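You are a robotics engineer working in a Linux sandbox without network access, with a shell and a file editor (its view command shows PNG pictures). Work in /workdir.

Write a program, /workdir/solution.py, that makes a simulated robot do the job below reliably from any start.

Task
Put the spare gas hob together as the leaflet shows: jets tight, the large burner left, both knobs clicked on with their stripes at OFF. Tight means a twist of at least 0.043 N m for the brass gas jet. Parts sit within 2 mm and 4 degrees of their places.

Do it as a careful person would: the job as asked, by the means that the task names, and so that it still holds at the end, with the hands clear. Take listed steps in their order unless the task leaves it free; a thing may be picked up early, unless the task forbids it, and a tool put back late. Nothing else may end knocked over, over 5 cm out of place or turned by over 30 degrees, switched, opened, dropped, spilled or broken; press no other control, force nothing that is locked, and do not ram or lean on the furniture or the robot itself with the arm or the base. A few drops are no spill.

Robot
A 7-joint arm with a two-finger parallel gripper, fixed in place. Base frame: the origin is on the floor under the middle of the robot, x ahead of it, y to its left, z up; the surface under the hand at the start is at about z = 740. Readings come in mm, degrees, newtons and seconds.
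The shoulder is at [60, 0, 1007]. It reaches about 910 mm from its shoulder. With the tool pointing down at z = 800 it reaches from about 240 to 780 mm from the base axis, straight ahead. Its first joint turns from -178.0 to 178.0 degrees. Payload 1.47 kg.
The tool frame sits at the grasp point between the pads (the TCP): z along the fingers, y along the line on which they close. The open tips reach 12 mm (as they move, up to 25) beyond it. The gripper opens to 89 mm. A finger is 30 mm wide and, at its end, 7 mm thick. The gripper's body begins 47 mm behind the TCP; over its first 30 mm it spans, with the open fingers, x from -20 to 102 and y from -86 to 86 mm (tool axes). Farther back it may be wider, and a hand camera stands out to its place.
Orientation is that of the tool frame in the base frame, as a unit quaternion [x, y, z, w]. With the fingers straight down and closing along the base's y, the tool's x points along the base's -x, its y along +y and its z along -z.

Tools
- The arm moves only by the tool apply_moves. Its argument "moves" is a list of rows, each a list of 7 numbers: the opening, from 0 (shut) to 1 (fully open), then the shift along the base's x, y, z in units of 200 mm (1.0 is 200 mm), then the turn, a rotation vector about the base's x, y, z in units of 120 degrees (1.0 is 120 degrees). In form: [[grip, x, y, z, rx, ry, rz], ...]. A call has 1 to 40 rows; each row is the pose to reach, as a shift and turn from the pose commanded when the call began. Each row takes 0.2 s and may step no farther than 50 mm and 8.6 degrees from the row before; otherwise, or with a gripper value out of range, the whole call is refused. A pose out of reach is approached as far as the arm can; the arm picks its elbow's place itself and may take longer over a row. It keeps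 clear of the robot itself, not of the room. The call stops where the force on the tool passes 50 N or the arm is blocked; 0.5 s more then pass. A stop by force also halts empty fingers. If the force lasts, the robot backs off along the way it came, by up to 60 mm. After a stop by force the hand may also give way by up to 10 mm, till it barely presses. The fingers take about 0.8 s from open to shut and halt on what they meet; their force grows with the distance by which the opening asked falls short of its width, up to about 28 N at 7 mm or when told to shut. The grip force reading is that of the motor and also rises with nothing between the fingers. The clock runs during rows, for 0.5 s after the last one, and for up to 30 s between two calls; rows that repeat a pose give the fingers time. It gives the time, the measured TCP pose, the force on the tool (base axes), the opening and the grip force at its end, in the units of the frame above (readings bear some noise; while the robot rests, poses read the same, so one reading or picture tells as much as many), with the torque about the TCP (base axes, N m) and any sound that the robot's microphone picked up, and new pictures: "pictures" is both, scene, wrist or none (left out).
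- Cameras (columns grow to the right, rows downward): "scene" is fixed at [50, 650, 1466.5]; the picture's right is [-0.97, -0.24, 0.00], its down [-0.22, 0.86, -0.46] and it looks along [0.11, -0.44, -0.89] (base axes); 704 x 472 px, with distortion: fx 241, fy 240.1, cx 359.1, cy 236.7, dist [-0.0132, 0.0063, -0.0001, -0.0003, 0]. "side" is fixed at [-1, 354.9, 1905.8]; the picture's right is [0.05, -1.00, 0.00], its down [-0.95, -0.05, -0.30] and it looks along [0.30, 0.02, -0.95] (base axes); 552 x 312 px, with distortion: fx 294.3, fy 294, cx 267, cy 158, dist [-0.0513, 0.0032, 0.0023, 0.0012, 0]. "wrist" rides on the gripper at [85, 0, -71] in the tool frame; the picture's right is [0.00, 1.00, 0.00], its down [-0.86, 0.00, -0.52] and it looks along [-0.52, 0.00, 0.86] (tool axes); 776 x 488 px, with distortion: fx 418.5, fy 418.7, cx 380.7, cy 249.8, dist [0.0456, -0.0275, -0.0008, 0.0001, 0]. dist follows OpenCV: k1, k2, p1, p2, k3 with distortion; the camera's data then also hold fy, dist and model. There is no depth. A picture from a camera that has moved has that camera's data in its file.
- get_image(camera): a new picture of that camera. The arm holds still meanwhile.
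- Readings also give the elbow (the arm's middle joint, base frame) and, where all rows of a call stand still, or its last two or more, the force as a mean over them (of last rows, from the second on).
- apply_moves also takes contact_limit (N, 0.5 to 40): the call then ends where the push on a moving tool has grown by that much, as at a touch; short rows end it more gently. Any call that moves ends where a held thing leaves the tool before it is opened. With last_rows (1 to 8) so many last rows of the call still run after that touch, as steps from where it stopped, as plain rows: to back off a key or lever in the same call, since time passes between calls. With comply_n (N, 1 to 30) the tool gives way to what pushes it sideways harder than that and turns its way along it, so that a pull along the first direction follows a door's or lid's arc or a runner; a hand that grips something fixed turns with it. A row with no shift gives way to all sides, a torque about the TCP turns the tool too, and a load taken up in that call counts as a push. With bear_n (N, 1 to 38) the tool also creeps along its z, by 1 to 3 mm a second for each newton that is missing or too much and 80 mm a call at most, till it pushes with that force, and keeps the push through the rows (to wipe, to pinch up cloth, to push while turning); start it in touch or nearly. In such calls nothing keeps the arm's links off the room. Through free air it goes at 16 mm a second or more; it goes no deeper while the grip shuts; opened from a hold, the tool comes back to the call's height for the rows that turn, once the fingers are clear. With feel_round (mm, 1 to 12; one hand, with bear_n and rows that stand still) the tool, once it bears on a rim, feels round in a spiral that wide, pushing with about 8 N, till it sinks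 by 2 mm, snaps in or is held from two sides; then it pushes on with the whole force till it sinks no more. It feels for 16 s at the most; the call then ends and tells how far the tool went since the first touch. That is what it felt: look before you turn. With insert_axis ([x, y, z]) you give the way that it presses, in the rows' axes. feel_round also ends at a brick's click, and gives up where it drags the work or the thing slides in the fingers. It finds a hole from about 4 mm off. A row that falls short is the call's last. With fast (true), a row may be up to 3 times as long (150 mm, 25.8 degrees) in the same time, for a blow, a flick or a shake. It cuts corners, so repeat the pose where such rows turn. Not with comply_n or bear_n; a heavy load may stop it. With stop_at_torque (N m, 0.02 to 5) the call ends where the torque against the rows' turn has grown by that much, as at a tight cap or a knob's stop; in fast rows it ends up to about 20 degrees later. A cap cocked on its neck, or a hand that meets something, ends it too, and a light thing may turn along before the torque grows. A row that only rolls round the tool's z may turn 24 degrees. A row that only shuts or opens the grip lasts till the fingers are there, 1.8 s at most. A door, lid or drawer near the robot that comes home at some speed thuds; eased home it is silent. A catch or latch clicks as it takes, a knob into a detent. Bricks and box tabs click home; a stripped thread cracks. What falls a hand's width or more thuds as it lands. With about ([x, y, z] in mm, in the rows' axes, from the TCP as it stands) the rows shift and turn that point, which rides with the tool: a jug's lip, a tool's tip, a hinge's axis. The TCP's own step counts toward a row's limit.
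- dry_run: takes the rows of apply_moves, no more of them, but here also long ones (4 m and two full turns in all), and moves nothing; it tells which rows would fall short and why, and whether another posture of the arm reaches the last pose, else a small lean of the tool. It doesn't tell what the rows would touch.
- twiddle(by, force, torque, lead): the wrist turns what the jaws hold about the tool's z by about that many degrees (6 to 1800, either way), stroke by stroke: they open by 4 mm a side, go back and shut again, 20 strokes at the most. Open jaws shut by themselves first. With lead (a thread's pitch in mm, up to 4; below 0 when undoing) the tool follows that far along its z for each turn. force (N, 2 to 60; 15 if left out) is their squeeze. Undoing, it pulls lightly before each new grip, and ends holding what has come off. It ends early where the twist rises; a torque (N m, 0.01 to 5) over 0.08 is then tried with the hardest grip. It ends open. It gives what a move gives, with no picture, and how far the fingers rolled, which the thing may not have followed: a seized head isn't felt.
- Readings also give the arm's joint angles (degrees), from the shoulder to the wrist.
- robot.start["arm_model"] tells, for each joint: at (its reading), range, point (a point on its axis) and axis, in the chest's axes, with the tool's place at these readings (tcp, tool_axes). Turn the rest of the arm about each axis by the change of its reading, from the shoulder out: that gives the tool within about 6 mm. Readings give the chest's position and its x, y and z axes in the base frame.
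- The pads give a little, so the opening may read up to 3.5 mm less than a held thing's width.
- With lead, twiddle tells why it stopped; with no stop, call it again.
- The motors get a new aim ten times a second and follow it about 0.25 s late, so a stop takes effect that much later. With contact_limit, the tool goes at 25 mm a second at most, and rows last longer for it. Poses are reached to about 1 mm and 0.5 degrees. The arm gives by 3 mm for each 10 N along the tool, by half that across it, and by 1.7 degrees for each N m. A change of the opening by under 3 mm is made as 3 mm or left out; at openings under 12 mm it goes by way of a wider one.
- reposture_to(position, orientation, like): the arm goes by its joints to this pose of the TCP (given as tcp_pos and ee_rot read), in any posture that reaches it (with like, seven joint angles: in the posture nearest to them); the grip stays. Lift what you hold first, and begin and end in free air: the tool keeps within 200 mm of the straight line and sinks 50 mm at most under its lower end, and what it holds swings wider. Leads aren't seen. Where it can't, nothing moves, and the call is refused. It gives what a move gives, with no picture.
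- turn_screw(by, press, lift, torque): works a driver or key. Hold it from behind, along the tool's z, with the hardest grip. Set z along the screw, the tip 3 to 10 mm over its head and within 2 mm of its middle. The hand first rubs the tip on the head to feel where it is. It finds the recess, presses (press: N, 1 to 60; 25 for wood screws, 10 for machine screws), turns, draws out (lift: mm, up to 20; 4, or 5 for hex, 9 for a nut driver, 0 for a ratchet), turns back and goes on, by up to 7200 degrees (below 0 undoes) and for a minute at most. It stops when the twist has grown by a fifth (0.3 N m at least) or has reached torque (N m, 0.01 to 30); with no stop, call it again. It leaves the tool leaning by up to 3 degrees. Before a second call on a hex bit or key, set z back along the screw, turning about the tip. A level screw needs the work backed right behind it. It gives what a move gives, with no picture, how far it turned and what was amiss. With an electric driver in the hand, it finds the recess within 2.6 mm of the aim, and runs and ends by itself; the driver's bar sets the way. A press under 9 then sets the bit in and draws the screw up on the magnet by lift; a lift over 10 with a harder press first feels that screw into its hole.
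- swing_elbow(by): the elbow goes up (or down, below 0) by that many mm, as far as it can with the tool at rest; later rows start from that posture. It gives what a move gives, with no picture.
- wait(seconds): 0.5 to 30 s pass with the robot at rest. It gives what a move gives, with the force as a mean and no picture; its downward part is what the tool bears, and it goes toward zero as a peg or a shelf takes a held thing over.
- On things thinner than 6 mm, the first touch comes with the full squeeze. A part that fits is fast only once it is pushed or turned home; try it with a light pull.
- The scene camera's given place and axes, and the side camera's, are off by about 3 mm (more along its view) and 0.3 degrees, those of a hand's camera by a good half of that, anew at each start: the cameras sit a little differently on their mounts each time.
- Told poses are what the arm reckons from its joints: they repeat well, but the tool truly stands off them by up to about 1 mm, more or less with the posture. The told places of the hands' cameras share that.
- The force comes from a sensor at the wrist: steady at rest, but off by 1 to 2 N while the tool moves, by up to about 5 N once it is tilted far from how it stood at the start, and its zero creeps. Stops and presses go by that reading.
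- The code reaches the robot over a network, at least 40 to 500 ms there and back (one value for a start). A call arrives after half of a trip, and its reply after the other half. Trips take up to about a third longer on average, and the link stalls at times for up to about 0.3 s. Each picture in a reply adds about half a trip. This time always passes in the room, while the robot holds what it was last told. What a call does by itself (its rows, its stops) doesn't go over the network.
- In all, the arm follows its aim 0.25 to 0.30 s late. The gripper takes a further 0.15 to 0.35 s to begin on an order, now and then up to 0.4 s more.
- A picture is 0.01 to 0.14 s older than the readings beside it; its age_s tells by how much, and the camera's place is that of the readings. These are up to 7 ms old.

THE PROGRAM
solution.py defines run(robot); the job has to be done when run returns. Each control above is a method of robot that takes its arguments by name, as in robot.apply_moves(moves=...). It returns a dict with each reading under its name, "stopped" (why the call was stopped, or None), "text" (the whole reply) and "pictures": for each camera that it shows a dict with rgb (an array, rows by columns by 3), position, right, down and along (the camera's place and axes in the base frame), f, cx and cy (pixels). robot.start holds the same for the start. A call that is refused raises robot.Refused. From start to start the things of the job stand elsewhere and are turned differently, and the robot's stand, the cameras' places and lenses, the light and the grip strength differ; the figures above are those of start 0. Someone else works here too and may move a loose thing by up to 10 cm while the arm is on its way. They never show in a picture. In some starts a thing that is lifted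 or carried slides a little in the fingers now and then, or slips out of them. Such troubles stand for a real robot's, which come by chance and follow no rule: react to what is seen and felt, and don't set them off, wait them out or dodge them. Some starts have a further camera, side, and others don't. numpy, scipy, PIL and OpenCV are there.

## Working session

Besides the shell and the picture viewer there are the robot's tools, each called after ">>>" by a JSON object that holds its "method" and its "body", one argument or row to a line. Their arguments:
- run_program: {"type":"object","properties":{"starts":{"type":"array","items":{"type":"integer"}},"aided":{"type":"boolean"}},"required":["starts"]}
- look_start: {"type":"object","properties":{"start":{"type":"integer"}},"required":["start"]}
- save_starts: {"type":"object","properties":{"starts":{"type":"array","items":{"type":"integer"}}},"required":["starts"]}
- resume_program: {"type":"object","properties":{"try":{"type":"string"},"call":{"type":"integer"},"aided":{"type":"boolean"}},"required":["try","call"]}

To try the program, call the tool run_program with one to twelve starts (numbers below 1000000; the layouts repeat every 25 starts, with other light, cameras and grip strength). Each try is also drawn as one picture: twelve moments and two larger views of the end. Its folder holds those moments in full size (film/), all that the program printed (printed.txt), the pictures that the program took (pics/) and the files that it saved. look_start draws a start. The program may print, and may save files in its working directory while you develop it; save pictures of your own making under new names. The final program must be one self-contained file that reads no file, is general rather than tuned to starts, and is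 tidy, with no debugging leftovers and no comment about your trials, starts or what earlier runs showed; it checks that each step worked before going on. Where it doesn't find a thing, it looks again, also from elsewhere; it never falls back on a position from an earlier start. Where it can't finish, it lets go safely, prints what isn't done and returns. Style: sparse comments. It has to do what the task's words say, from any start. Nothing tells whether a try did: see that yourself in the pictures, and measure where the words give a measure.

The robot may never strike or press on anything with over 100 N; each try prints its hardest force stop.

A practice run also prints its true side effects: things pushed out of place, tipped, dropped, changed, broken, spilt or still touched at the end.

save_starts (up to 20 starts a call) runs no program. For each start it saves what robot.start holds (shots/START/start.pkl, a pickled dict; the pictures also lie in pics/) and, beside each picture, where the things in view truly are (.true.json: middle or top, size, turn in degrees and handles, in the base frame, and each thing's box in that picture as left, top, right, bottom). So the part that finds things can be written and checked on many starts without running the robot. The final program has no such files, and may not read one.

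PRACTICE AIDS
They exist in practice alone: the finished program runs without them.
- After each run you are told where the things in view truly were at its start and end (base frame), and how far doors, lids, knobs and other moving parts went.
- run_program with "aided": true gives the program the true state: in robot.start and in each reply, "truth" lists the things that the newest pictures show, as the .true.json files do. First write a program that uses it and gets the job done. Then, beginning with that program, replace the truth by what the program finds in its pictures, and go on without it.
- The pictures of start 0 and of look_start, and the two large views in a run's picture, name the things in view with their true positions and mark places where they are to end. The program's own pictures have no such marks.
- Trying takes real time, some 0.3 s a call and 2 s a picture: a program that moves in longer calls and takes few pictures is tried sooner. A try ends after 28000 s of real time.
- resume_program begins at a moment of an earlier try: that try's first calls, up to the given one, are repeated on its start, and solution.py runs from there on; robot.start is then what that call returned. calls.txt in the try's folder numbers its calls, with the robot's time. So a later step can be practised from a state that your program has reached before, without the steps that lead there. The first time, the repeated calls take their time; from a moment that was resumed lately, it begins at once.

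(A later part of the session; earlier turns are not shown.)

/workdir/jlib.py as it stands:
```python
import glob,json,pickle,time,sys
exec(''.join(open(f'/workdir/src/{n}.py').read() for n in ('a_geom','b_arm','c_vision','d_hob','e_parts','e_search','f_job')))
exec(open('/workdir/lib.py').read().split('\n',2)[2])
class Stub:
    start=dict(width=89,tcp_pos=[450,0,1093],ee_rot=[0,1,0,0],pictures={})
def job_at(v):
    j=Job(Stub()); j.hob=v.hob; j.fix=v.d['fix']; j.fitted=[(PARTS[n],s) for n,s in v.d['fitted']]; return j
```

>>> {"method": "run_program", "body": {
  "starts": [13010,14011,15012,16013,17014,18015,19016,20019,21020,22021,23022,24024]
}}

```text
start 13010: the program ran to its end; ended at 933 s after 451 calls; force stops 0; side effects: none; picture: runs/036_start13010/film.png
truly, at the start (base frame, mm): spare gas hob middle [479.0, -387.0, 770.0], turned -135.0 degrees; mixing tube middle [258.0, -543.0, 753.0], turned -123.0 degrees; steel drip ring middle [143.0, -453.0, 747.0], turned 111.0 degrees; large burner crown middle [179.0, -781.0, 749.0], turned 135.0 degrees; large burner cap middle [15.0, -619.0, 748.0], turned 61.0 degrees; iron pan support middle [312.0, -696.0, 768.0], turned -32.0 degrees; mixing tube middle [705.0, -254.0, 753.0], turned -5.0 degrees; steel drip ring middle [552.0, -58.0, 747.0], turned -135.0 degrees; small burner crown middle [637.0, 13.0, 749.0], turned -168.0 degrees; small burner cap middle [696.0, 125.0, 748.0], turned 150.0 degrees; iron pan support middle [792.0, -118.0, 768.0], turned -17.0 degrees; brass gas jet middle [225.0, -279.0, 747.0], turned 1.0 degrees; black gas knob middle [266.0, -359.0, 753.0], turned -158.0 degrees; brass gas jet middle [315.0, -295.0, 747.0], turned -63.0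 degrees; black gas knob middle [343.0, -230.0, 753.0], turned 41.0 degrees
truly, at the end (base frame, mm): spare gas hob middle [479.0, -387.0, 770.0], turned -135.0 degrees; mixing tube middle [571.0, -339.0, 803.0], turned -95.0 degrees; steel drip ring middle [445.0, -463.0, 797.0], turned 140.0 degrees; large burner crown middle [571.0, -339.0, 817.0], turned -177.0 degrees; large burner cap middle [571.0, -339.0, 828.0], turned 122.0 degrees; iron pan support middle [445.0, -462.0, 818.0], turned -45.0 degrees; mixing tube middle [445.0, -462.0, 803.0], turned -35.0 degrees; steel drip ring middle [572.0, -339.0, 797.0], turned -163.0 degrees; small burner crown middle [445.0, -462.0, 817.0], turned 141.0 degrees; small burner cap middle [445.0, -462.0, 828.0], turned 104.0 degrees; iron pan support middle [570.0, -339.0, 818.0], turned -46.0 degrees; black gas knob middle [362.0, -379.0, 805.0], turned -136.0 degrees; black gas knob middle [487.0, -255.0, 805.0], turned -136.0 degrees; gas hob leaflet middle [696.0, -581.0, 873.0], turned -139.0 degrees

start 14011: the program ran to its end; ended at 899 s after 496 calls; force stops 0; side effects: none; picture: runs/036_start14011/film.png
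truly, at the start (base frame, mm): spare gas hob middle [631.0, 76.0, 770.0], turned -96.0 degrees; mixing tube middle [436.0, -135.0, 753.0], turned 45.0 degrees; steel drip ring middle [482.0, -248.0, 747.0], turned -74.0 degrees; large burner crown middle [533.0, -392.0, 749.0], turned 147.0 degrees; large burner cap middle [404.0, -397.0, 748.0], turned -64.0 degrees; iron pan support middle [763.0, -270.0, 768.0], turned -77.0 degrees; mixing tube middle [511.0, 329.0, 753.0], turned -87.0 degrees; steel drip ring middle [510.0, 426.0, 747.0], turned 90.0 degrees; small burner crown middle [509.0, 555.0, 749.0], turned 14.0 degrees; small burner cap middle [408.0, 615.0, 748.0], turned -151.0 degrees; iron pan support middle [747.0, 488.0, 768.0], turned -40.0 degrees; brass gas jet middle [432.0, 243.0, 747.0], turned -73.0 degrees; black gas knob middle [390.0, 11.0, 753.0], turned 47.0 degrees; brass gas jet middle [463.0, 125.0, 747.0], turned 140.0 degrees; black gas knob middle [433.0, 321.0, 753.0], turned 137.0 degrees
truly, at the end (base frame, mm): spare gas hob middle [631.0, 76.0, 770.0], turned -96.0 degrees; mixing tube middle [653.0, -4.0, 803.0], turned 67.0 degrees; steel drip ring middle [653.0, -4.0, 797.0], turned -45.0 degrees; large burner crown middle [672.0, 171.0, 817.0], turned -158.0 degrees; large burner cap middle [673.0, 171.0, 828.0], turned -15.0 degrees; iron pan support middle [653.0, -4.0, 818.0], turned -96.0 degrees; mixing tube middle [672.0, 171.0, 803.0], turned -109.0 degrees; steel drip ring middle [673.0, 171.0, 797.0], turned 63.0 degrees; small burner crown middle [653.0, -4.0, 817.0], turned -38.0 degrees; small burner cap middle [653.0, -4.0, 828.0], turned 163.0 degrees; iron pan support middle [672.0, 171.0, 818.0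], turned -96.0 degrees; brass gas jet middle [671.0, 171.0, 799.0], turned 104.0 degrees; black gas knob middle [535.0, 9.0, 805.0], turned -96.0 degrees; brass gas jet middle [652.0, -4.0, 799.0], turned 66.0 degrees; black gas knob middle [554.0, 184.0, 805.0], turned -96.0 degrees; gas hob leaflet middle [910.0, 98.0, 873.0], turned -90.0 degrees

start 15012: the program ran to its end; ended at 883 s after 472 calls; force stops 0; side effects: none; picture: runs/036_start15012/film.png
truly, at the start (base frame, mm): spare gas hob middle [442.0, 477.0, 770.0], turned -43.0 degrees; mixing tube middle [181.0, 439.0, 753.0], turned 137.0 degrees; steel drip ring middle [605.0, 206.0, 747.0], turned -52.0 degrees; large burner crown middle [678.0, 11.0, 749.0], turned 63.0 degrees; large burner cap middle [588.0, 60.0, 748.0], turned 58.0 degrees; iron pan support middle [770.0, 324.0, 768.0], turned 8.0 degrees; mixing tube middle [244.0, 419.0, 753.0], turned 140.0 degrees; steel drip ring middle [183.0, 603.0, 747.0], turned -49.0 degrees; small burner crown middle [75.0, 745.0, 749.0], turned 114.0 degrees; small burner cap middle [51.0, 658.0, 748.0], turned 174.0 degrees; iron pan support middle [257.0, 788.0, 768.0], turned 176.0 degrees; brass gas jet middle [389.0, 300.0, 747.0], turned -80.0 degrees; black gas knob middle [420.0, 234.0, 753.0], turned -23.0 degrees; brass gas jet middle [327.0, 304.0, 747.0], turned -20.0 degrees; black gas knob middle [127.0, 496.0, 753.0], turned 147.0 degrees
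truly, at the end (base frame, mm): spare gas hob middle [442.0, 477.0, 770.0], turned -43.0 degrees; mixing tube middle [391.0, 567.0, 803.0], turned 139.0 degrees; steel drip ring middle [519.0, 446.0, 797.0], turned -27.0 degrees; large burner crown middle [391.0, 568.0, 817.0], turned 121.0 degrees; large burner cap middle [391.0, 568.0, 828.0], turned 111.0 degrees; iron pan support middle [519.0, 447.0, 818.0], turned 47.0 degrees; mixing tube middle [518.0, 447.0, 803.0], turned 118.0 degrees; steel drip ring middle [392.0, 568.0, 797.0], turned -69.0 degrees; small burner crown middle [518.0, 447.0, 817.0], turned 69.0 degrees; small burner cap middle [518.0, 446.0, 828.0], turned 126.0 degrees; iron pan support middle [391.0, 567.0, 818.0], turned 137.0 degrees; brass gas jet middle [391.0, 567.0, 799.0], turned 133.0 degrees; black gas knob middle [438.0, 360.0, 805.0], turned -43.0 degrees; brass gas jet middle [519.0, 446.0, 799.0], turned 124.0 degrees; black gas knob middle [310.0, 481.0, 805.0], turned -43.0 degrees; gas hob leaflet middle [669.0, 697.0, 873.0], turned -47.0 degrees

start 16013: the program ran to its end; ended at 1021 s after 504 calls; force stops 0; side effects: none; picture: runs/036_start16013/film.png
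truly, at the start (base frame, mm): spare gas hob middle [652.0, 7.0, 770.0], turned -90.0 degrees; mixing tube middle [476.0, 76.0, 753.0], turned 67.0 degrees; steel drip ring middle [525.0, -283.0, 747.0], turned 113.0 degrees; large burner crown middle [722.0, -491.0, 749.0], turned 73.0 degrees; large burner cap middle [509.0, -418.0, 748.0], turned -29.0 degrees; iron pan support middle [724.0, -311.0, 768.0], turned -177.0 degrees; mixing tube middle [497.0, -27.0, 753.0], turned -49.0 degrees; steel drip ring middle [452.0, 310.0, 747.0], turned 161.0 degrees; small burner crown middle [688.0, 256.0, 749.0], turned -90.0 degrees; small burner cap middle [566.0, 282.0, 748.0], turned 171.0 degrees; iron pan support middle [797.0, 427.0, 768.0], turned 29.0 degrees; brass gas jet middle [426.0, 121.0, 747.0], turned 172.0 degrees; black gas knob middle [490.0, -97.0, 753.0], turned 12.0 degrees; brass gas jet middle [491.0, 189.0, 747.0], turned -176.0 degrees; black gas knob middle [423.0, 196.0, 753.0], turned -125.0 degrees
truly, at the end (base frame, mm): spare gas hob middle [652.0, 7.0, 770.0], turned -90.0 degrees; mixing tube middle [683.0, 106.0, 803.0], turned 72.0 degrees; steel drip ring middle [683.0, -70.0, 797.0], turned 137.0 degrees; large burner crown middle [682.0, 106.0, 817.0], turned 119.0 degrees; large burner cap middle [683.0, 106.0, 828.0], turned 21.0 degrees; iron pan support middle [682.0, -70.0, 818.0], turned 180.0 degrees; mixing tube middle [682.0, -70.0, 803.0], turned -51.0 degrees; steel drip ring middle [684.0, 106.0, 797.0], turned 133.0 degrees; small burner crown middle [682.0, -70.0, 817.0], turned -118.0 degrees; small burner cap middle [682.0, -71.0, 828.0], turned 136.0 degrees; iron pan support middle [683.0, 106.0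, 818.0], turned 0.0 degrees; brass gas jet middle [682.0, -70.0, 799.0], turned 66.0 degrees; black gas knob middle [564.0, -70.0, 805.0], turned -90.0 degrees; brass gas jet middle [682.0, 106.0, 799.0], turned 95.0 degrees; black gas knob middle [564.0, 106.0, 805.0], turned -90.0 degrees; gas hob leaflet middle [952.0, 95.0, 873.0], turned -90.0 degrees
the pan support is no longer where it was; trying again

start 17014: the program ran to its end; ended at 869 s after 506 calls; force stops 0; side effects: none; picture: runs/036_start17014/film.png
truly, at the start (base frame, mm): spare gas hob middle [492.0, 434.0, 770.0], turned -47.0 degrees; mixing tube middle [305.0, 377.0, 753.0], turned -13.0 degrees; steel drip ring middle [493.0, 116.0, 747.0], turned -157.0 degrees; large burner crown middle [726.0, 92.0, 749.0], turned 32.0 degrees; large burner cap middle [696.0, -33.0, 748.0], turned -105.0 degrees; iron pan support middle [753.0, 274.0, 768.0], turned 127.0 degrees; mixing tube middle [239.0, 370.0, 753.0], turned -176.0 degrees; steel drip ring middle [160.0, 533.0, 747.0], turned -23.0 degrees; small burner crown middle [49.0, 782.0, 749.0], turned 175.0 degrees; small burner cap middle [132.0, 679.0, 748.0], turned 47.0 degrees; iron pan support middle [295.0, 664.0, 768.0], turned -34.0 degrees; brass gas jet middle [397.0, 303.0, 747.0], turned 44.0 degrees; black gas knob middle [366.0, 261.0, 753.0], turned -21.0 degrees; brass gas jet middle [268.0, 306.0, 747.0], turned 7.0 degrees; black gas knob middle [247.0, 445.0, 753.0], turned -60.0 degrees
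truly, at the end (base frame, mm): spare gas hob middle [492.0, 433.0, 770.0], turned -47.0 degrees; mixing tube middle [567.0, 397.0, 803.0], turned -32.0 degrees; steel drip ring middle [567.0, 397.0, 797.0], turned -133.0 degrees; large burner crown middle [448.0, 526.0, 817.0], turned -141.0 degrees; large burner cap middle [448.0, 526.0, 828.0], turned -48.0 degrees; iron pan support middle [567.0, 397.0, 818.0], turned 133.0 degrees; mixing tube middle [448.0, 527.0, 803.0], turned 171.0 degrees; steel drip ring middle [447.0, 527.0, 797.0], turned -47.0 degrees; small burner crown middle [568.0, 397.0, 817.0], turned 122.0 degrees; small burner cap middle [567.0, 397.0, 828.0], turned 1.0 degrees; iron pan support middle [447.0, 527.0, 818.0], turned -47.0 degrees; brass gas jet middle [567.0, 397.0, 799.0], turned 141.0 degrees; black gas knob middle [480.0, 317.0, 805.0], turned -47.0 degrees; brass gas jet middle [447.0, 526.0, 799.0], turned 154.0 degrees; black gas knob middle [360.0, 446.0, 805.0], turned -47.0 degrees; gas hob leaflet middle [599.0, 741.0, 873.0], turned -40.0 degrees
the large crown does not sit right

start 18015: the program ran to its end; ended at 1109 s after 592 calls; force stops 0; side effects: none; picture: runs/036_start18015/film.png
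truly, at the start (base frame, mm): spare gas hob middle [674.0, 111.0, 770.0], turned -94.0 degrees; mixing tube middle [509.0, -2.0, 753.0], turned 5.0 degrees; steel drip ring middle [469.0, -168.0, 747.0], turned -96.0 degrees; large burner crown middle [584.0, -261.0, 749.0], turned 142.0 degrees; large burner cap middle [483.0, -325.0, 748.0], turned -133.0 degrees; iron pan support middle [721.0, -254.0, 768.0], turned -94.0 degrees; mixing tube middle [468.0, 183.0, 753.0], turned -177.0 degrees; steel drip ring middle [520.0, 459.0, 747.0], turned 37.0 degrees; small burner crown middle [581.0, 584.0, 749.0], turned -84.0 degrees; small burner cap middle [451.0, 631.0, 748.0], turned 76.0 degrees; iron pan support middle [777.0, 479.0, 768.0], turned -47.0 degrees; brass gas jet middle [460.0, 40.0, 747.0], turned 86.0 degrees; black gas knob middle [444.0, -26.0, 753.0], turned -105.0 degrees; brass gas jet middle [400.0, 132.0, 747.0], turned 24.0 degrees; black gas knob middle [485.0, 310.0, 753.0], turned 34.0 degrees
truly, at the end (base frame, mm): spare gas hob middle [674.0, 111.0, 770.0], turned -94.0 degrees; mixing tube middle [697.0, 32.0, 803.0], turned 10.0 degrees; steel drip ring middle [697.0, 31.0, 797.0], turned -68.0 degrees; large burner crown middle [712.0, 208.0, 817.0], turned 125.0 degrees; large burner cap middle [711.0, 207.0, 828.0], turned -78.0 degrees; iron pan support middle [697.0, 32.0, 818.0], turned -95.0 degrees; mixing tube middle [712.0, 208.0, 803.0], turned 170.0 degrees; steel drip ring middle [711.0, 207.0, 797.0], turned 10.0 degrees; small burner crown middle [697.0, 32.0, 817.0], turned -127.0 degrees; small burner cap middle [697.0, 31.0, 828.0], turned 36.0 degrees; iron pan support middle [711.0, 208.0, 818.0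], turned -95.0 degrees; black gas knob middle [580.0, 41.0, 805.0], turned -94.0 degrees; black gas knob middle [594.0, 216.0, 805.0], turned -94.0 degrees; gas hob leaflet middle [941.0, 54.0, 873.0], turned -85.0 degrees
the large crown does not sit right
the small crown is no longer where it was; trying again

start 19016: the program ran to its end; ended at 1102 s after 594 calls; force stops 0; side effects: none; picture: runs/036_start19016/film.png
truly, at the start (base frame, mm): spare gas hob middle [693.0, 109.0, 770.0], turned -90.0 degrees; mixing tube middle [509.0, 318.0, 753.0], turned 92.0 degrees; steel drip ring middle [586.0, -195.0, 747.0], turned 66.0 degrees; large burner crown middle [630.0, -368.0, 749.0], turned 51.0 degrees; large burner cap middle [530.0, -324.0, 748.0], turned 167.0 degrees; iron pan support middle [797.0, -218.0, 768.0], turned 137.0 degrees; mixing tube middle [529.0, 155.0, 753.0], turned 114.0 degrees; steel drip ring middle [553.0, 405.0, 747.0], turned -90.0 degrees; small burner crown middle [546.0, 506.0, 749.0], turned -106.0 degrees; small burner cap middle [585.0, 620.0, 748.0], turned 148.0 degrees; iron pan support middle [752.0, 454.0, 768.0], turned 39.0 degrees; brass gas jet middle [515.0, 49.0, 747.0], turned -162.0 degrees; black gas knob middle [464.0, -7.0, 753.0], turned -180.0 degrees; brass gas jet middle [476.0, 164.0, 747.0], turned 104.0 degrees; black gas knob middle [488.0, 263.0, 753.0], turned 130.0 degrees
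truly, at the end (base frame, mm): spare gas hob middle [693.0, 109.0, 770.0], turned -90.0 degrees; mixing tube middle [724.0, 207.0, 803.0], turned 73.0 degrees; steel drip ring middle [723.0, 31.0, 797.0], turned 89.0 degrees; large burner crown middle [724.0, 208.0, 817.0], turned 102.0 degrees; large burner cap middle [724.0, 208.0, 828.0], turned -141.0 degrees; iron pan support middle [723.0, 32.0, 818.0], turned 180.0 degrees; mixing tube middle [724.0, 31.0, 803.0], turned 98.0 degrees; steel drip ring middle [724.0, 207.0, 797.0], turned -83.0 degrees; small burner crown middle [724.0, 31.0, 817.0], turned -150.0 degrees; small burner cap middle [724.0, 31.0, 828.0], turned 100.0 degrees; iron pan support middle [723.0, 207.0, 818.0], turned 0.0 degrees; brass gas jet middle [723.0, 32.0, 799.0], turned 69.0 degrees; black gas knob middle [605.0, 32.0, 805.0], turned -90.0 degrees; brass gas jet middle [723.0, 208.0, 799.0], turned 107.0 degrees; black gas knob middle [605.0, 208.0, 805.0], turned -90.0 degrees; gas hob leaflet middle [1014.0, 197.0, 873.0], turned -90.0 degrees
the drip ring is no longer where it was; trying again
the drip ring has slid in the fingers; trying again

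start 20019: the program ran to its end; ended at 1032 s after 548 calls; force stops 0; side effects: none; picture: runs/036_start20019/film.png
truly, at the start (base frame, mm): spare gas hob middle [443.0, 421.0, 770.0], turned -49.0 degrees; mixing tube middle [347.0, 215.0, 753.0], turned -156.0 degrees; steel drip ring middle [503.0, 90.0, 747.0], turned 134.0 degrees; large burner crown middle [807.0, -22.0, 749.0], turned -166.0 degrees; large burner cap middle [647.0, 24.0, 748.0], turned 120.0 degrees; iron pan support middle [758.0, 138.0, 768.0], turned 41.0 degrees; mixing tube middle [246.0, 300.0, 753.0], turned 110.0 degrees; steel drip ring middle [96.0, 497.0, 747.0], turned -45.0 degrees; small burner crown middle [29.0, 625.0, 749.0], turned -173.0 degrees; small burner cap middle [47.0, 756.0, 748.0], turned -54.0 degrees; iron pan support middle [242.0, 667.0, 768.0], turned -19.0 degrees; brass gas jet middle [383.0, 112.0, 747.0], turned -15.0 degrees; black gas knob middle [393.0, 178.0, 753.0], turned -10.0 degrees; brass gas jet middle [306.0, 321.0, 747.0], turned 98.0 degrees; black gas knob middle [196.0, 382.0, 753.0], turned 1.0 degrees
truly, at the end (base frame, mm): spare gas hob middle [443.0, 420.0, 770.0], turned -49.0 degrees; mixing tube middle [516.0, 382.0, 803.0], turned -157.0 degrees; steel drip ring middle [516.0, 382.0, 797.0], turned -97.0 degrees; large burner crown middle [401.0, 515.0, 817.0], turned -119.0 degrees; large burner cap middle [402.0, 515.0, 828.0], turned 174.0 degrees; iron pan support middle [518.0, 382.0, 818.0], turned 41.0 degrees; mixing tube middle [401.0, 515.0, 803.0], turned 105.0 degrees; steel drip ring middle [402.0, 516.0, 797.0], turned -75.0 degrees; small burner crown middle [516.0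, 382.0, 817.0], turned 134.0 degrees; small burner cap middle [517.0, 381.0, 828.0], turned -90.0 degrees; iron pan support middle [402.0, 515.0, 818.0], turned -49.0 degrees; brass gas jet middle [517.0, 382.0, 799.0], turned 140.0 degrees; black gas knob middle [428.0, 305.0, 805.0], turned -49.0 degrees; brass gas jet middle [401.0, 515.0, 799.0], turned 119.0 degrees; black gas knob middle [312.0, 437.0, 805.0], turned -49.0 degrees; gas hob leaflet middle [702.0, 584.0, 873.0], turned -43.0 degrees
stopped in row 5: the held thing left the tool; the commanded pose is now the measured one; trying again
the small cap does not find its seat; trying again

start 21020: the program ran to its end; ended at 1033 s after 527 calls; force stops 0; side effects: none; picture: runs/036_start21020/film.png
truly, at the start (base frame, mm): spare gas hob middle [455.0, 356.0, 770.0], turned -39.0 degrees; mixing tube middle [574.0, -85.0, 753.0], turned 50.0 degrees; steel drip ring middle [528.0, 23.0, 747.0], turned -29.0 degrees; large burner crown middle [707.0, -39.0, 749.0], turned 145.0 degrees; large burner cap middle [657.0, -140.0, 748.0], turned -159.0 degrees; iron pan support middle [758.0, 135.0, 768.0], turned -65.0 degrees; mixing tube middle [289.0, 250.0, 753.0], turned 70.0 degrees; steel drip ring middle [-46.0, 568.0, 747.0], turned -62.0 degrees; small burner crown middle [125.0, 535.0, 749.0], turned -57.0 degrees; small burner cap middle [84.0, 657.0, 748.0], turned -97.0 degrees; iron pan support middle [280.0, 639.0, 768.0], turned 149.0 degrees; brass gas jet middle [443.0, 126.0, 747.0], turned 55.0 degrees; black gas knob middle [581.0, 121.0, 753.0], turned 148.0 degrees; brass gas jet middle [350.0, 113.0, 747.0], turned 27.0 degrees; black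 gas knob middle [201.0, 354.0, 753.0], turned 36.0 degrees
truly, at the end (base frame, mm): spare gas hob middle [455.0, 356.0, 770.0], turned -39.0 degrees; mixing tube middle [533.0, 331.0, 803.0], turned 81.0 degrees; steel drip ring middle [534.0, 331.0, 797.0], turned 4.0 degrees; large burner crown middle [397.0, 443.0, 817.0], turned -159.0 degrees; large burner cap middle [398.0, 444.0, 828.0], turned -93.0 degrees; iron pan support middle [534.0, 330.0, 818.0], turned -39.0 degrees; steel drip ring middle [398.0, 443.0, 797.0], turned -109.0 degrees; small burner crown middle [532.0, 330.0, 817.0], turned -101.0 degrees; small burner cap middle [533.0, 331.0, 828.0], turned -150.0 degrees; iron pan support middle [397.0, 443.0, 818.0], turned 141.0 degrees; brass gas jet middle [398.0, 442.0, 799.0], turned 168.0 degrees; black gas knob middle [459.0, 239.0, 805.0], turned -39.0 degrees; brass gas jet middle [534.0, 330.0, 799.0], turned 148.0 degrees; black gas knob middle [323.0, 351.0, 805.0], turned -39.0 degrees; gas hob leaflet middle [663.0, 538.0, 873.0], turned -49.0 degrees
the knob does not find its seat; trying again

start 22021: the program ran to its end; ended at 883 s after 498 calls; force stops 0; side effects: none; picture: runs/036_start22021/film.png
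truly, at the start (base frame, mm): spare gas hob middle [461.0, 398.0, 770.0], turned -44.0 degrees; mixing tube middle [319.0, 267.0, 753.0], turned -44.0 degrees; steel drip ring middle [553.0, 113.0, 747.0], turned -47.0 degrees; large burner crown middle [744.0, 2.0, 749.0], turned -124.0 degrees; large burner cap middle [657.0, 46.0, 748.0], turned -125.0 degrees; iron pan support middle [778.0, 275.0, 768.0], turned 60.0 degrees; mixing tube middle [149.0, 517.0, 753.0], turned -55.0 degrees; steel drip ring middle [16.0, 540.0, 747.0], turned 129.0 degrees; small burner crown middle [139.0, 595.0, 749.0], turned -117.0 degrees; small burner cap middle [114.0, 757.0, 748.0], turned 93.0 degrees; iron pan support middle [280.0, 656.0, 768.0], turned -28.0 degrees; brass gas jet middle [400.0, 157.0, 747.0], turned 2.0 degrees; black gas knob middle [323.0, 198.0, 753.0], turned -62.0 degrees; brass gas jet middle [251.0, 365.0, 747.0], turned 21.0 degrees; black gas knob middle [195.0, 409.0, 753.0], turned -55.0 degrees
truly, at the end (base frame, mm): spare gas hob middle [461.0, 398.0, 770.0], turned -44.0 degrees; mixing tube middle [537.0, 366.0, 803.0], turned -53.0 degrees; steel drip ring middle [538.0, 366.0, 797.0], turned -22.0 degrees; large burner crown middle [410.0, 488.0, 817.0], turned -70.0 degrees; large burner cap middle [411.0, 489.0, 828.0], turned -74.0 degrees; iron pan support middle [537.0, 366.0, 818.0], turned 46.0 degrees; mixing tube middle [411.0, 488.0, 803.0], turned -82.0 degrees; steel drip ring middle [411.0, 488.0, 797.0], turned 89.0 degrees; small burner crown middle [537.0, 366.0, 817.0], turned -151.0 degrees; small burner cap middle [536.0, 366.0, 828.0], turned 45.0 degrees; iron pan support middle [410.0, 489.0, 818.0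], turned -44.0 degrees; black gas knob middle [455.0, 281.0, 805.0], turned -44.0 degrees; black gas knob middle [328.0, 404.0, 805.0], turned -44.0 degrees; gas hob leaflet middle [644.0, 623.0, 873.0], turned -42.0 degrees
the small crown is no longer where it was; trying again

start 23022: the program ran to its end; ended at 1027 s after 528 calls; force stops 0; side effects: none; picture: runs/036_start23022/film.png
truly, at the start (base frame, mm): spare gas hob middle [663.0, 109.0, 770.0], turned -93.0 degrees; mixing tube middle [483.0, 99.0, 753.0], turned -89.0 degrees; steel drip ring middle [575.0, -183.0, 747.0], turned -92.0 degrees; large burner crown middle [574.0, -310.0, 749.0], turned -30.0 degrees; large burner cap middle [453.0, -303.0, 748.0], turned 137.0 degrees; iron pan support middle [754.0, -268.0, 768.0], turned -172.0 degrees; mixing tube middle [414.0, 390.0, 753.0], turned 35.0 degrees; steel drip ring middle [503.0, 405.0, 747.0], turned -90.0 degrees; small burner crown middle [470.0, 525.0, 749.0], turned 140.0 degrees; small burner cap middle [461.0, 605.0, 748.0], turned 156.0 degrees; iron pan support middle [707.0, 430.0, 768.0], turned -120.0 degrees; brass gas jet middle [427.0, 60.0, 747.0], turned -95.0 degrees; black gas knob middle [438.0, -88.0, 753.0], turned 103.0 degrees; brass gas jet middle [505.0, 193.0, 747.0], turned 169.0 degrees; black gas knob middle [477.0, 275.0, 753.0], turned -167.0 degrees
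truly, at the end (base frame, mm): spare gas hob middle [663.0, 109.0, 770.0], turned -93.0 degrees; mixing tube middle [689.0, 31.0, 803.0], turned -98.0 degrees; steel drip ring middle [690.0, 31.0, 797.0], turned -68.0 degrees; large burner crown middle [698.0, 206.0, 817.0], turned 23.0 degrees; large burner cap middle [698.0, 206.0, 828.0], turned 178.0 degrees; iron pan support middle [689.0, 30.0, 818.0], turned 177.0 degrees; mixing tube middle [697.0, 206.0, 803.0], turned 49.0 degrees; steel drip ring middle [698.0, 207.0, 797.0], turned -114.0 degrees; small burner crown middle [690.0, 31.0, 817.0], turned 90.0 degrees; small burner cap middle [690.0, 32.0, 828.0], turned 102.0 degrees; iron pan support middle [697.0, 207.0, 818.0], turned 177.0 degrees; black gas knob middle [572.0, 36.0, 805.0], turned -92.0 degrees; black gas knob middle [580.0, 212.0, 805.0], turned -93.0 degrees; gas hob leaflet middle [952.0, 141.0, 873.0], turned -84.0 degrees
stopped in row 4: the held thing left the tool; the commanded pose is now the measured one; trying again

start 24024: the program ran to its end; ended at 903 s after 495 calls; force stops 0; side effects: none; picture: runs/036_start24024/film.png
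truly, at the start (base frame, mm): spare gas hob middle [393.0, 397.0, 770.0], turned -43.0 degrees; mixing tube middle [291.0, 214.0, 753.0], turned -53.0 degrees; steel drip ring middle [475.0, 70.0, 747.0], turned -31.0 degrees; large burner crown middle [741.0, 147.0, 749.0], turned 51.0 degrees; large burner cap middle [570.0, -50.0, 748.0], turned 176.0 degrees; iron pan support middle [611.0, 196.0, 768.0], turned -47.0 degrees; mixing tube middle [91.0, 376.0, 753.0], turned 133.0 degrees; steel drip ring middle [75.0, 508.0, 747.0], turned 153.0 degrees; small burner crown middle [27.0, 742.0, 749.0], turned 17.0 degrees; small burner cap middle [144.0, 774.0, 748.0], turned 144.0 degrees; iron pan support middle [200.0, 651.0, 768.0], turned 130.0 degrees; brass gas jet middle [242.0, 275.0, 747.0], turned 174.0 degrees; black gas knob middle [374.0, 172.0, 753.0], turned 6.0 degrees; brass gas jet middle [273.0, 167.0, 747.0], turned -115.0 degrees; black gas knob middle [164.0, 370.0, 753.0], turned -156.0 degrees
truly, at the end (base frame, mm): spare gas hob middle [393.0, 396.0, 770.0], turned -43.0 degrees; mixing tube middle [470.0, 366.0, 803.0], turned -58.0 degrees; steel drip ring middle [471.0, 367.0, 797.0], turned 1.0 degrees; large burner crown middle [342.0, 486.0, 817.0], turned 114.0 degrees; large burner cap middle [342.0, 487.0, 828.0], turned -114.0 degrees; iron pan support middle [469.0, 366.0, 818.0], turned -43.0 degrees; mixing tube middle [341.0, 486.0, 803.0], turned 153.0 degrees; steel drip ring middle [341.0, 486.0, 797.0], turned 125.0 degrees; small burner crown middle [470.0, 366.0, 817.0], turned -34.0 degrees; small burner cap middle [470.0, 366.0, 828.0], turned 101.0 degrees; iron pan support middle [341.0, 487.0, 818.0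], turned 137.0 degrees; brass gas jet middle [341.0, 486.0, 799.0], turned 163.0 degrees; black gas knob middle [389.0, 279.0, 805.0], turned -43.0 degrees; brass gas jet middle [469.0, 366.0, 799.0], turned 119.0 degrees; black gas knob middle [260.0, 400.0, 805.0], turned -43.0 degrees; gas hob leaflet middle [637.0, 554.0, 873.0], turned -39.0 degrees
stopped in row 1: the held thing left the tool; the commanded pose is now the measured one; trying again
```

```bash
cd /workdir && cat endchk.py; python3 endchk.py 036; ls runs/036_start17014
```

```text
import sys,glob,pickle,numpy as np
Z={'brass gas jet':799,'mixing tube':803,'steel drip ring':797,'large burner crown':817,'small burner crown':817,'large burner cap':828,'small burner cap':828,'iron pan support':818,'black gas knob':805}
for d in sorted(glob.glob(f'runs/{sys.argv[1]}*')):
    T=pickle.load(open(sorted(glob.glob(d+'/v*.pkl'))[-1],'rb'))['T']
    h=[t for t in T if t['name']=='spare gas hob'][0]; a=np.radians(h['yaw']); R=np.array([[np.cos(a),-np.sin(a)],[np.sin(a),np.cos(a)]])
    jets=[np.array(t['centre'][:2]) for t in T if t['name']=='mixing tube']
    o=np.mean(jets,0) if len(jets)==2 else np.array(h['centre'][:2])+R@[-11.2,30.9]
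    out=[];n=0;worst=0
    for t in T:
        if t['name'] in Z:
            n+=1; x,y=(np.array(t['centre'][:2])-o)@R
            want=(-88 if 'large' in t['name'] else 88 if 'small' in t['name'] else 88*np.sign(x), -118 if 'knob' in t['name'] else 0)
            e=np.hypot(x-want[0],y-want[1]); dy=(t['yaw']-h['yaw']+45)%90-45 if 'support' in t['name'] else (t['yaw']-h['yaw']+180)%360-180 if 'knob' in t['name'] else 0
            worst=max(worst,e)
            if e>2.4 or abs(t['centre'][2]-Z[t['name']])>1.1 or t['tilt']>2 or abs(dy)>3: out.append((t['name'],round(e,1),t['centre'][2],t['tilt'],dy))
    print(d,n,'parts, worst',round(worst,1),out or 'ok')
calls.txt
film
film.png
pics
printed.txt
solution.py
Traceback (most recent call last):
  File "/workdir/endchk.py", line 4, in <module>
    T=pickle.load(open(sorted(glob.glob(d+'/v*.pkl'))[-1],'rb'))['T']
                       ~~~~~~~~~~~~~~~~~~~~~~~~~~~~~~^^^^
IndexError: list index out of range
```

```bash
cd /workdir && head -c 1500 runs/036_start17014/printed.txt; echo; ls runs/036_start17014/film | head -30; ls runs/036_start17014/pics | wc -l; sed -n 1,5p runs/036_start17014/calls.txt | cut -c1-250
```

```text
the large crown does not sit right

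00_0s.png
01_22s.png
02_52s.png
03_77s.png
04_100s.png
05_190s.png
06_252s.png
07_369s.png
08_464s.png
09_581s.png
10_722s.png
11_869s.png
246
1 3.9 s reposture_to
2 5.5 s apply_moves
3 5.5 s get_image
4 6.8 s apply_moves
5 6.9 s get_image
```

View /workdir/runs/036_start17014/film.png

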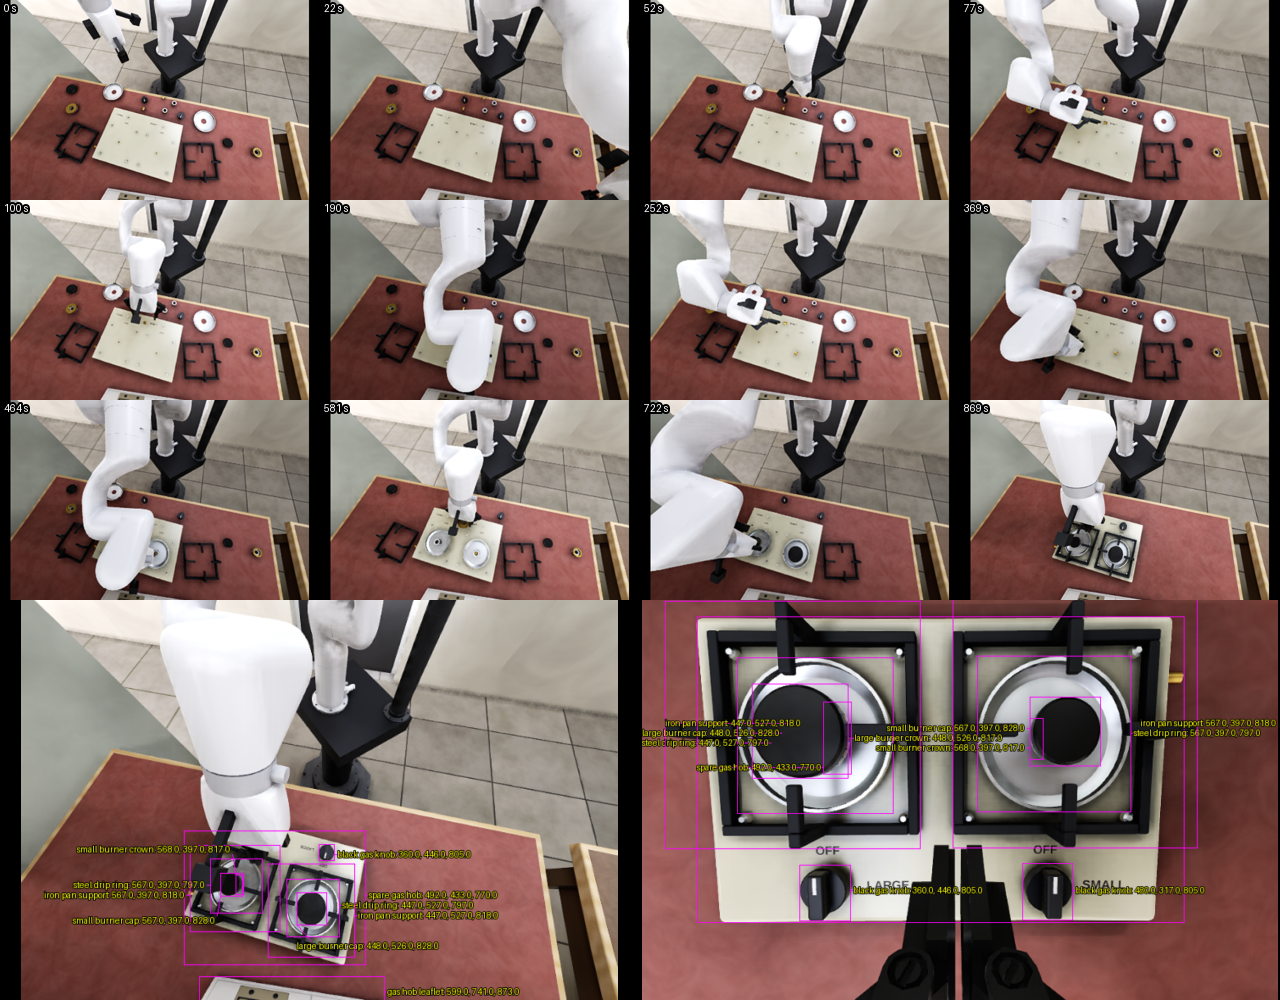

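```bash
cd /workdir && cat > end036.py <<'E'
import numpy as np
# start: hob(x,y,yaw), then name,x,y,z,yaw
D={13010:((479,-387,-135),"t 571 -339 803;r 445 -463 797;LC 571 -339 817;Lc 571 -339 828;s 445 -462 818 -45;t 445 -462 803;r 572 -339 797;SC 445 -462 817;Sc 445 -462 828;s 570 -339 818 -46;k 362 -379 805 -136;k 487 -255 805 -136"),
14011:((631,76,-96),"t 653 -4 803;r 653 -4 797;LC 672 171 817;Lc 673 171 828;s 653 -4 818 -96;t 672 171 803;r 673 171 797;SC 653 -4 817;Sc 653 -4 828;s 672 171 818 -96;j 671 171 799;k 535 9 805 -96;j 652 -4 799;k 554 184 805 -96"),
15012:((442,477,-43),"t 391 567 803;r 519 446 797;LC 391 568 817;Lc 391 568 828;s 519 447 818 47;t 518 447 803;r 392 568 797;SC 518 447 817;Sc 518 446 828;s 391 567 818 137;j 391 567 799;k 438 360 805 -43;j 519 446 799;k 310 481 805 -43"),
16013:((652,7,-90),"t 683 106 803;r 683 -70 797;LC 682 106 817;Lc 683 106 828;s 682 -70 818 180;t 682 -70 803;r 684 106 797;SC 682 -70 817;Sc 682 -71 828;s 683 106 818 0;j 682 -70 799;k 564 -70 805 -90;j 682 106 799;k 564 106 805 -90"),
17014:((492,433,-47),"t 567 397 803;r 567 397 797;LC 448 526 817;Lc 448 526 828;s 567 397 818 133;t 448 527 803;r 447 527 797;SC 568 397 817;Sc 567 397 828;s 447 527 818 -47;j 567 397 799;k 480 317 805 -47;j 447 526 799;k 360 446 805 -47"),
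18015:((674,111,-94),"t 697 32 803;r 697 31 797;LC 712 208 817;Lc 711 207 828;s 697 32 818 -95;t 712 208 803;r 711 207 797;SC 697 32 817;Sc 697 31 828;s 711 208 818 -95;k 580 41 805 -94;k 594 216 805 -94"),
19016:((693,109,-90),"t 724 207 803;r 723 31 797;LC 724 208 817;Lc 724 208 828;s 723 32 818 180;t 724 31 803;r 724 207 797;SC 724 31 817;Sc 724 31 828;s 723 207 818 0;j 723 32 799;k 605 32 805 -90;j 723 208 799;k 605 208 805 -90"),
20019:((443,420,-49),"t 516 382 803;r 516 382 797;LC 401 515 817;Lc 402 515 828;s 518 382 818 41;t 401 515 803;r 402 516 797;SC 516 382 817;Sc 517 381 828;s 402 515 818 -49;j 517 382 799;k 428 305 805 -49;j 401 515 799;k 312 437 805 -49"),
21020:((455,356,-39),"t 533 331 803;r 534 331 797;LC 397 443 817;Lc 398 444 828;s 534 330 818 -39;r 398 443 797;SC 532 330 817;Sc 533 331 828;s 397 443 818 141;j 398 442 799;k 459 239 805 -39;j 534 330 799;k 323 351 805 -39"),
22021:((461,398,-44),"t 537 366 803;r 538 366 797;LC 410 488 817;Lc 411 489 828;s 537 366 818 46;t 411 488 803;r 411 488 797;SC 537 366 817;Sc 536 366 828;s 410 489 818 -44;k 455 281 805 -44;k 328 404 805 -44"),
23022:((663,109,-93),"t 689 31 803;r 690 31 797;LC 698 206 817;Lc 698 206 828;s 689 30 818 177;t 697 206 803;r 698 207 797;SC 690 31 817;Sc 690 32 828;s 697 207 818 177;k 572 36 805 -92;k 580 212 805 -93"),
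24024:((393,396,-43),"t 470 366 803;r 471 367 797;LC 342 486 817;Lc 342 487 828;s 469 366 818 -43;t 341 486 803;r 341 486 797;SC 470 366 817;Sc 470 366 828;s 341 487 818 137;j 341 486 799;k 389 279 805 -43;j 469 366 799;k 260 400 805 -43")}
Z=dict(t=803,r=797,LC=817,SC=817,Lc=828,Sc=828,s=818,k=805,j=799)
for st,(h,s) in D.items():
    a=np.radians(h[2]);R=np.array([[np.cos(a),-np.sin(a)],[np.sin(a),np.cos(a)]])
    P=[(q.split()[0],list(map(float,q.split()[1:]))) for q in s.split(';')]
    W=[];X=[]
    for n,v in P:
        x,y=(np.array(v[:2])-h[:2])@R-[-11.2,30.9]
        want=np.array((-88 if n[0]=='L' else 88 if n[0]=='S' else 88*np.sign(x),-118 if n=='k' else 0))
        W.append(want);X.append((x,y))
    W=np.array(W);X=np.array(X)
    from scipy.optimize import least_squares
    def f(p):
        c,s_=np.cos(p[2]),np.sin(p[2]);return (W@np.array([[c,s_],[-s_,c]])+p[:2]-X)
    fixed=[i for i,(n,_) in enumerate(P) if n in 'jkt']
    p=least_squares(lambda p:f(p)[fixed].ravel(),[0,0,0]).x
    e=np.hypot(*f(p).T);i=e.argmax()
    dy=[(v[3]-h[2]+45)%90-45 if n=='s' else (v[3]-h[2]+180)%360-180 for n,v in P if n in 'sk']
    print(st,len(P),'worst',P[i][0],round(e[i],1),'z ok',all(v[2]==Z[n] for n,v in P),'yaw',max(map(abs,dy)),'frame',np.round(p[:2],1))
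E
python3 end036.py; cat u1.py | head -40; grep -n "" runs/036_start17014/calls.txt | sed -n '285,330p' | cut -c1-120
```

```text
13010 12 worst r 1.7 z ok True yaw 1.0 frame [ 0.6 -0.9]
14011 14 worst Lc 1.5 z ok True yaw 0.0 frame [ 0.4 -0.9]
15012 14 worst r 1.6 z ok True yaw 0.0 frame [ 0.4 -0.5]
16013 14 worst r 1.7 z ok True yaw 0.0 frame [ 0.3 -0.7]
17014 14 worst SC 1.2 z ok True yaw 0.0 frame [ 0.5 -0.3]
18015 12 worst r 1.0 z ok True yaw 1.0 frame [ 0.5 -1. ]
19016 14 worst t 1.0 z ok True yaw 0.0 frame [ 0.6 -0.6]
20019 14 worst r 1.6 z ok True yaw 0.0 frame [ 0.  -0.3]
21020 13 worst Lc 1.9 z ok True yaw 0.0 frame [ 0.5 -0.6]
22021 12 worst r 1.0 z ok True yaw 0.0 frame [ 0.2 -1.1]
23022 12 worst Sc 1.5 z ok True yaw 1.0 frame [ 0.1 -1. ]
24024 14 worst r 1.9 z ok True yaw 0.0 frame [-0.3 -0.7]
exec(open('jlib.py').read())
d='runs/034_start12010/pics/'
v0=getview(sorted(glob.glob('runs/035_start12010/v*.pkl'))[25]); fix,gains,hob=v0.d['fix'],v0.d['gains'],v0.hob
def raw(f,w=89):
    c=json.load(open(f)); c['rgb']=cv2.imread(f[:-4]+'png')[...,::-1]
    ax=np.array([c[k] for k in('right','down','along')]); T=np.array([[0,1,0],[-.8555,0,-.518],[-.518,0,.8555]])
    R=Rotation.from_matrix(ax.T@T).as_matrix(); v=View(c,Pose(np.array(c['position'])-R@CAMERA,R),w,fix,gains); v.n=f[-14:-11]; return v
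if __name__=='__main__':
  J=vec(315,-295,747); crops=[]
  for f in sorted(glob.glob(d+'*wrist.json')):
    v=raw(f); c=v.eye+v.axes[2]*(740-v.eye[2])/v.axes[2][2]
    if int(v.n)<130: continue
    s=''
    if norm((c-J)[:2])<40:
        sp=[(round(float(s),2),p.p.round().tolist()) for s,p in spot(v,JET,at_height(J,740),60)][:1]
        m=brass_middle(v,J); r=m is not None and lying_jet(v,m)
        s=f'{sp} mid {None if m is None else m.round(1)} lying {bool(r)} head {heading_of(v.hand.R):.0f}'
        crops.append(label(draw(v,JET.outline[:1],Pose(J-UP*18,np.eye(3)),16,260),v.n))
    print(v.n,c.round()[:2],round(v.eye[2]),s)
  cv2.imwrite('m.png',np.vstack([np.hstack(crops[i:i+4]) for i in (0,4)]))
285:285 536.8 s get_image
286:286 541.6 s apply_moves
287:287 541.7 s get_image
288:288 544.1 s apply_moves
289:289 544.2 s get_image
290:290 551.0 s apply_moves
291:291 551.0 s get_image
292:292 552.0 s apply_moves
293:293 552.1 s get_image
294:294 553.1 s apply_moves
295:295 553.2 s get_image
296:296 557.6 s apply_moves
297:297 560.2 s apply_moves
298:298 560.2 s get_image
299:299 562.8 s apply_moves
300:300 563.5 s apply_moves
301:301 564.5 s apply_moves
302:302 568.5 s apply_moves
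303:303 572.5 s apply_moves
304:304 574.2 s apply_moves
305:305 575.8 s apply_moves
306:306 577.4 s apply_moves
307:307 579.0 s apply_moves
308:308 581.0 s apply_moves
309:309 584.5 s apply_moves
310:310 585.9 s apply_moves
311:311 587.5 s apply_moves
312:312 588.5 s apply_moves
313:313 591.7 s apply_moves
314:314 591.7 s get_image
315:315 595.7 s apply_moves
316:316 595.8 s get_image
317:317 598.2 s apply_moves
318:318 598.3 s get_image
319:319 605.2 s apply_moves
320:320 607.8 s apply_moves
321:321 607.8 s get_image
322:322 609.0 s apply_moves
323:323 609.8 s apply_moves
324:324 611.2 s apply_moves
325:325 615.0 s apply_moves
326:326 615.0 s get_image
327:327 617.9 s apply_moves
328:328 619.6 s apply_moves
329:329 619.6 s get_image
330:330 620.6 s apply_moves
```

```bash
cd /workdir && cat > u9.py <<'E'
import cv2,glob,sys,numpy as np
d=sys.argv[1];a,b=int(sys.argv[2]),int(sys.argv[3])
fs=[f for f in sorted(glob.glob(d+'/pics/*wrist.png'))][a:b]
ims=[]
for f in fs:
    im=cv2.resize(cv2.imread(f),(388,244),interpolation=cv2.INTER_AREA);cv2.putText(im,f[-13:-10],(4,18),0,.6,(0,255,255),2);ims.append(im)
while len(ims)%4: ims.append(ims[0]*0)
cv2.imwrite('m.png',np.vstack([np.hstack(ims[i:i+4]) for i in range(0,len(ims),4)]))
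E
awk '$4=="get_image"{n++; if(n>60&&n<100) print n,$1,$2}' runs/036_start17014/calls.txt | tr '\n' ';'; ls runs/036_start17014/pics | head -8; python3 u9.py runs/036_start17014 60 84
```

```text
61 268 517.5;62 271 520.7;63 273 522.2;64 279 529.4;65 281 531.4;66 283 534.1;67 285 536.8;68 287 541.7;69 289 544.2;70 291 551.0;71 293 552.1;72 295 553.2;73 298 560.2;74 314 591.7;75 316 595.8;76 318 598.3;77 321 607.8;78 326 615.0;79 329 619.6;80 333 622.9;81 336 626.1;82 338 628.4;83 344 638.2;84 347 643.5;85 352 649.4;86 355 653.5;87 359 659.0;88 365 666.7;89 368 672.2;90 373 677.2;91 376 681.4;92 380 687.7;93 383 690.1;94 385 692.4;95 391 700.5;96 394 706.6;97 399 711.0;98 402 715.3;99 406 721.9;000_scene.json
000_scene.png
000_side.json
000_side.png
000_wrist.json
000_wrist.png
004_wrist.json
004_wrist.png
```

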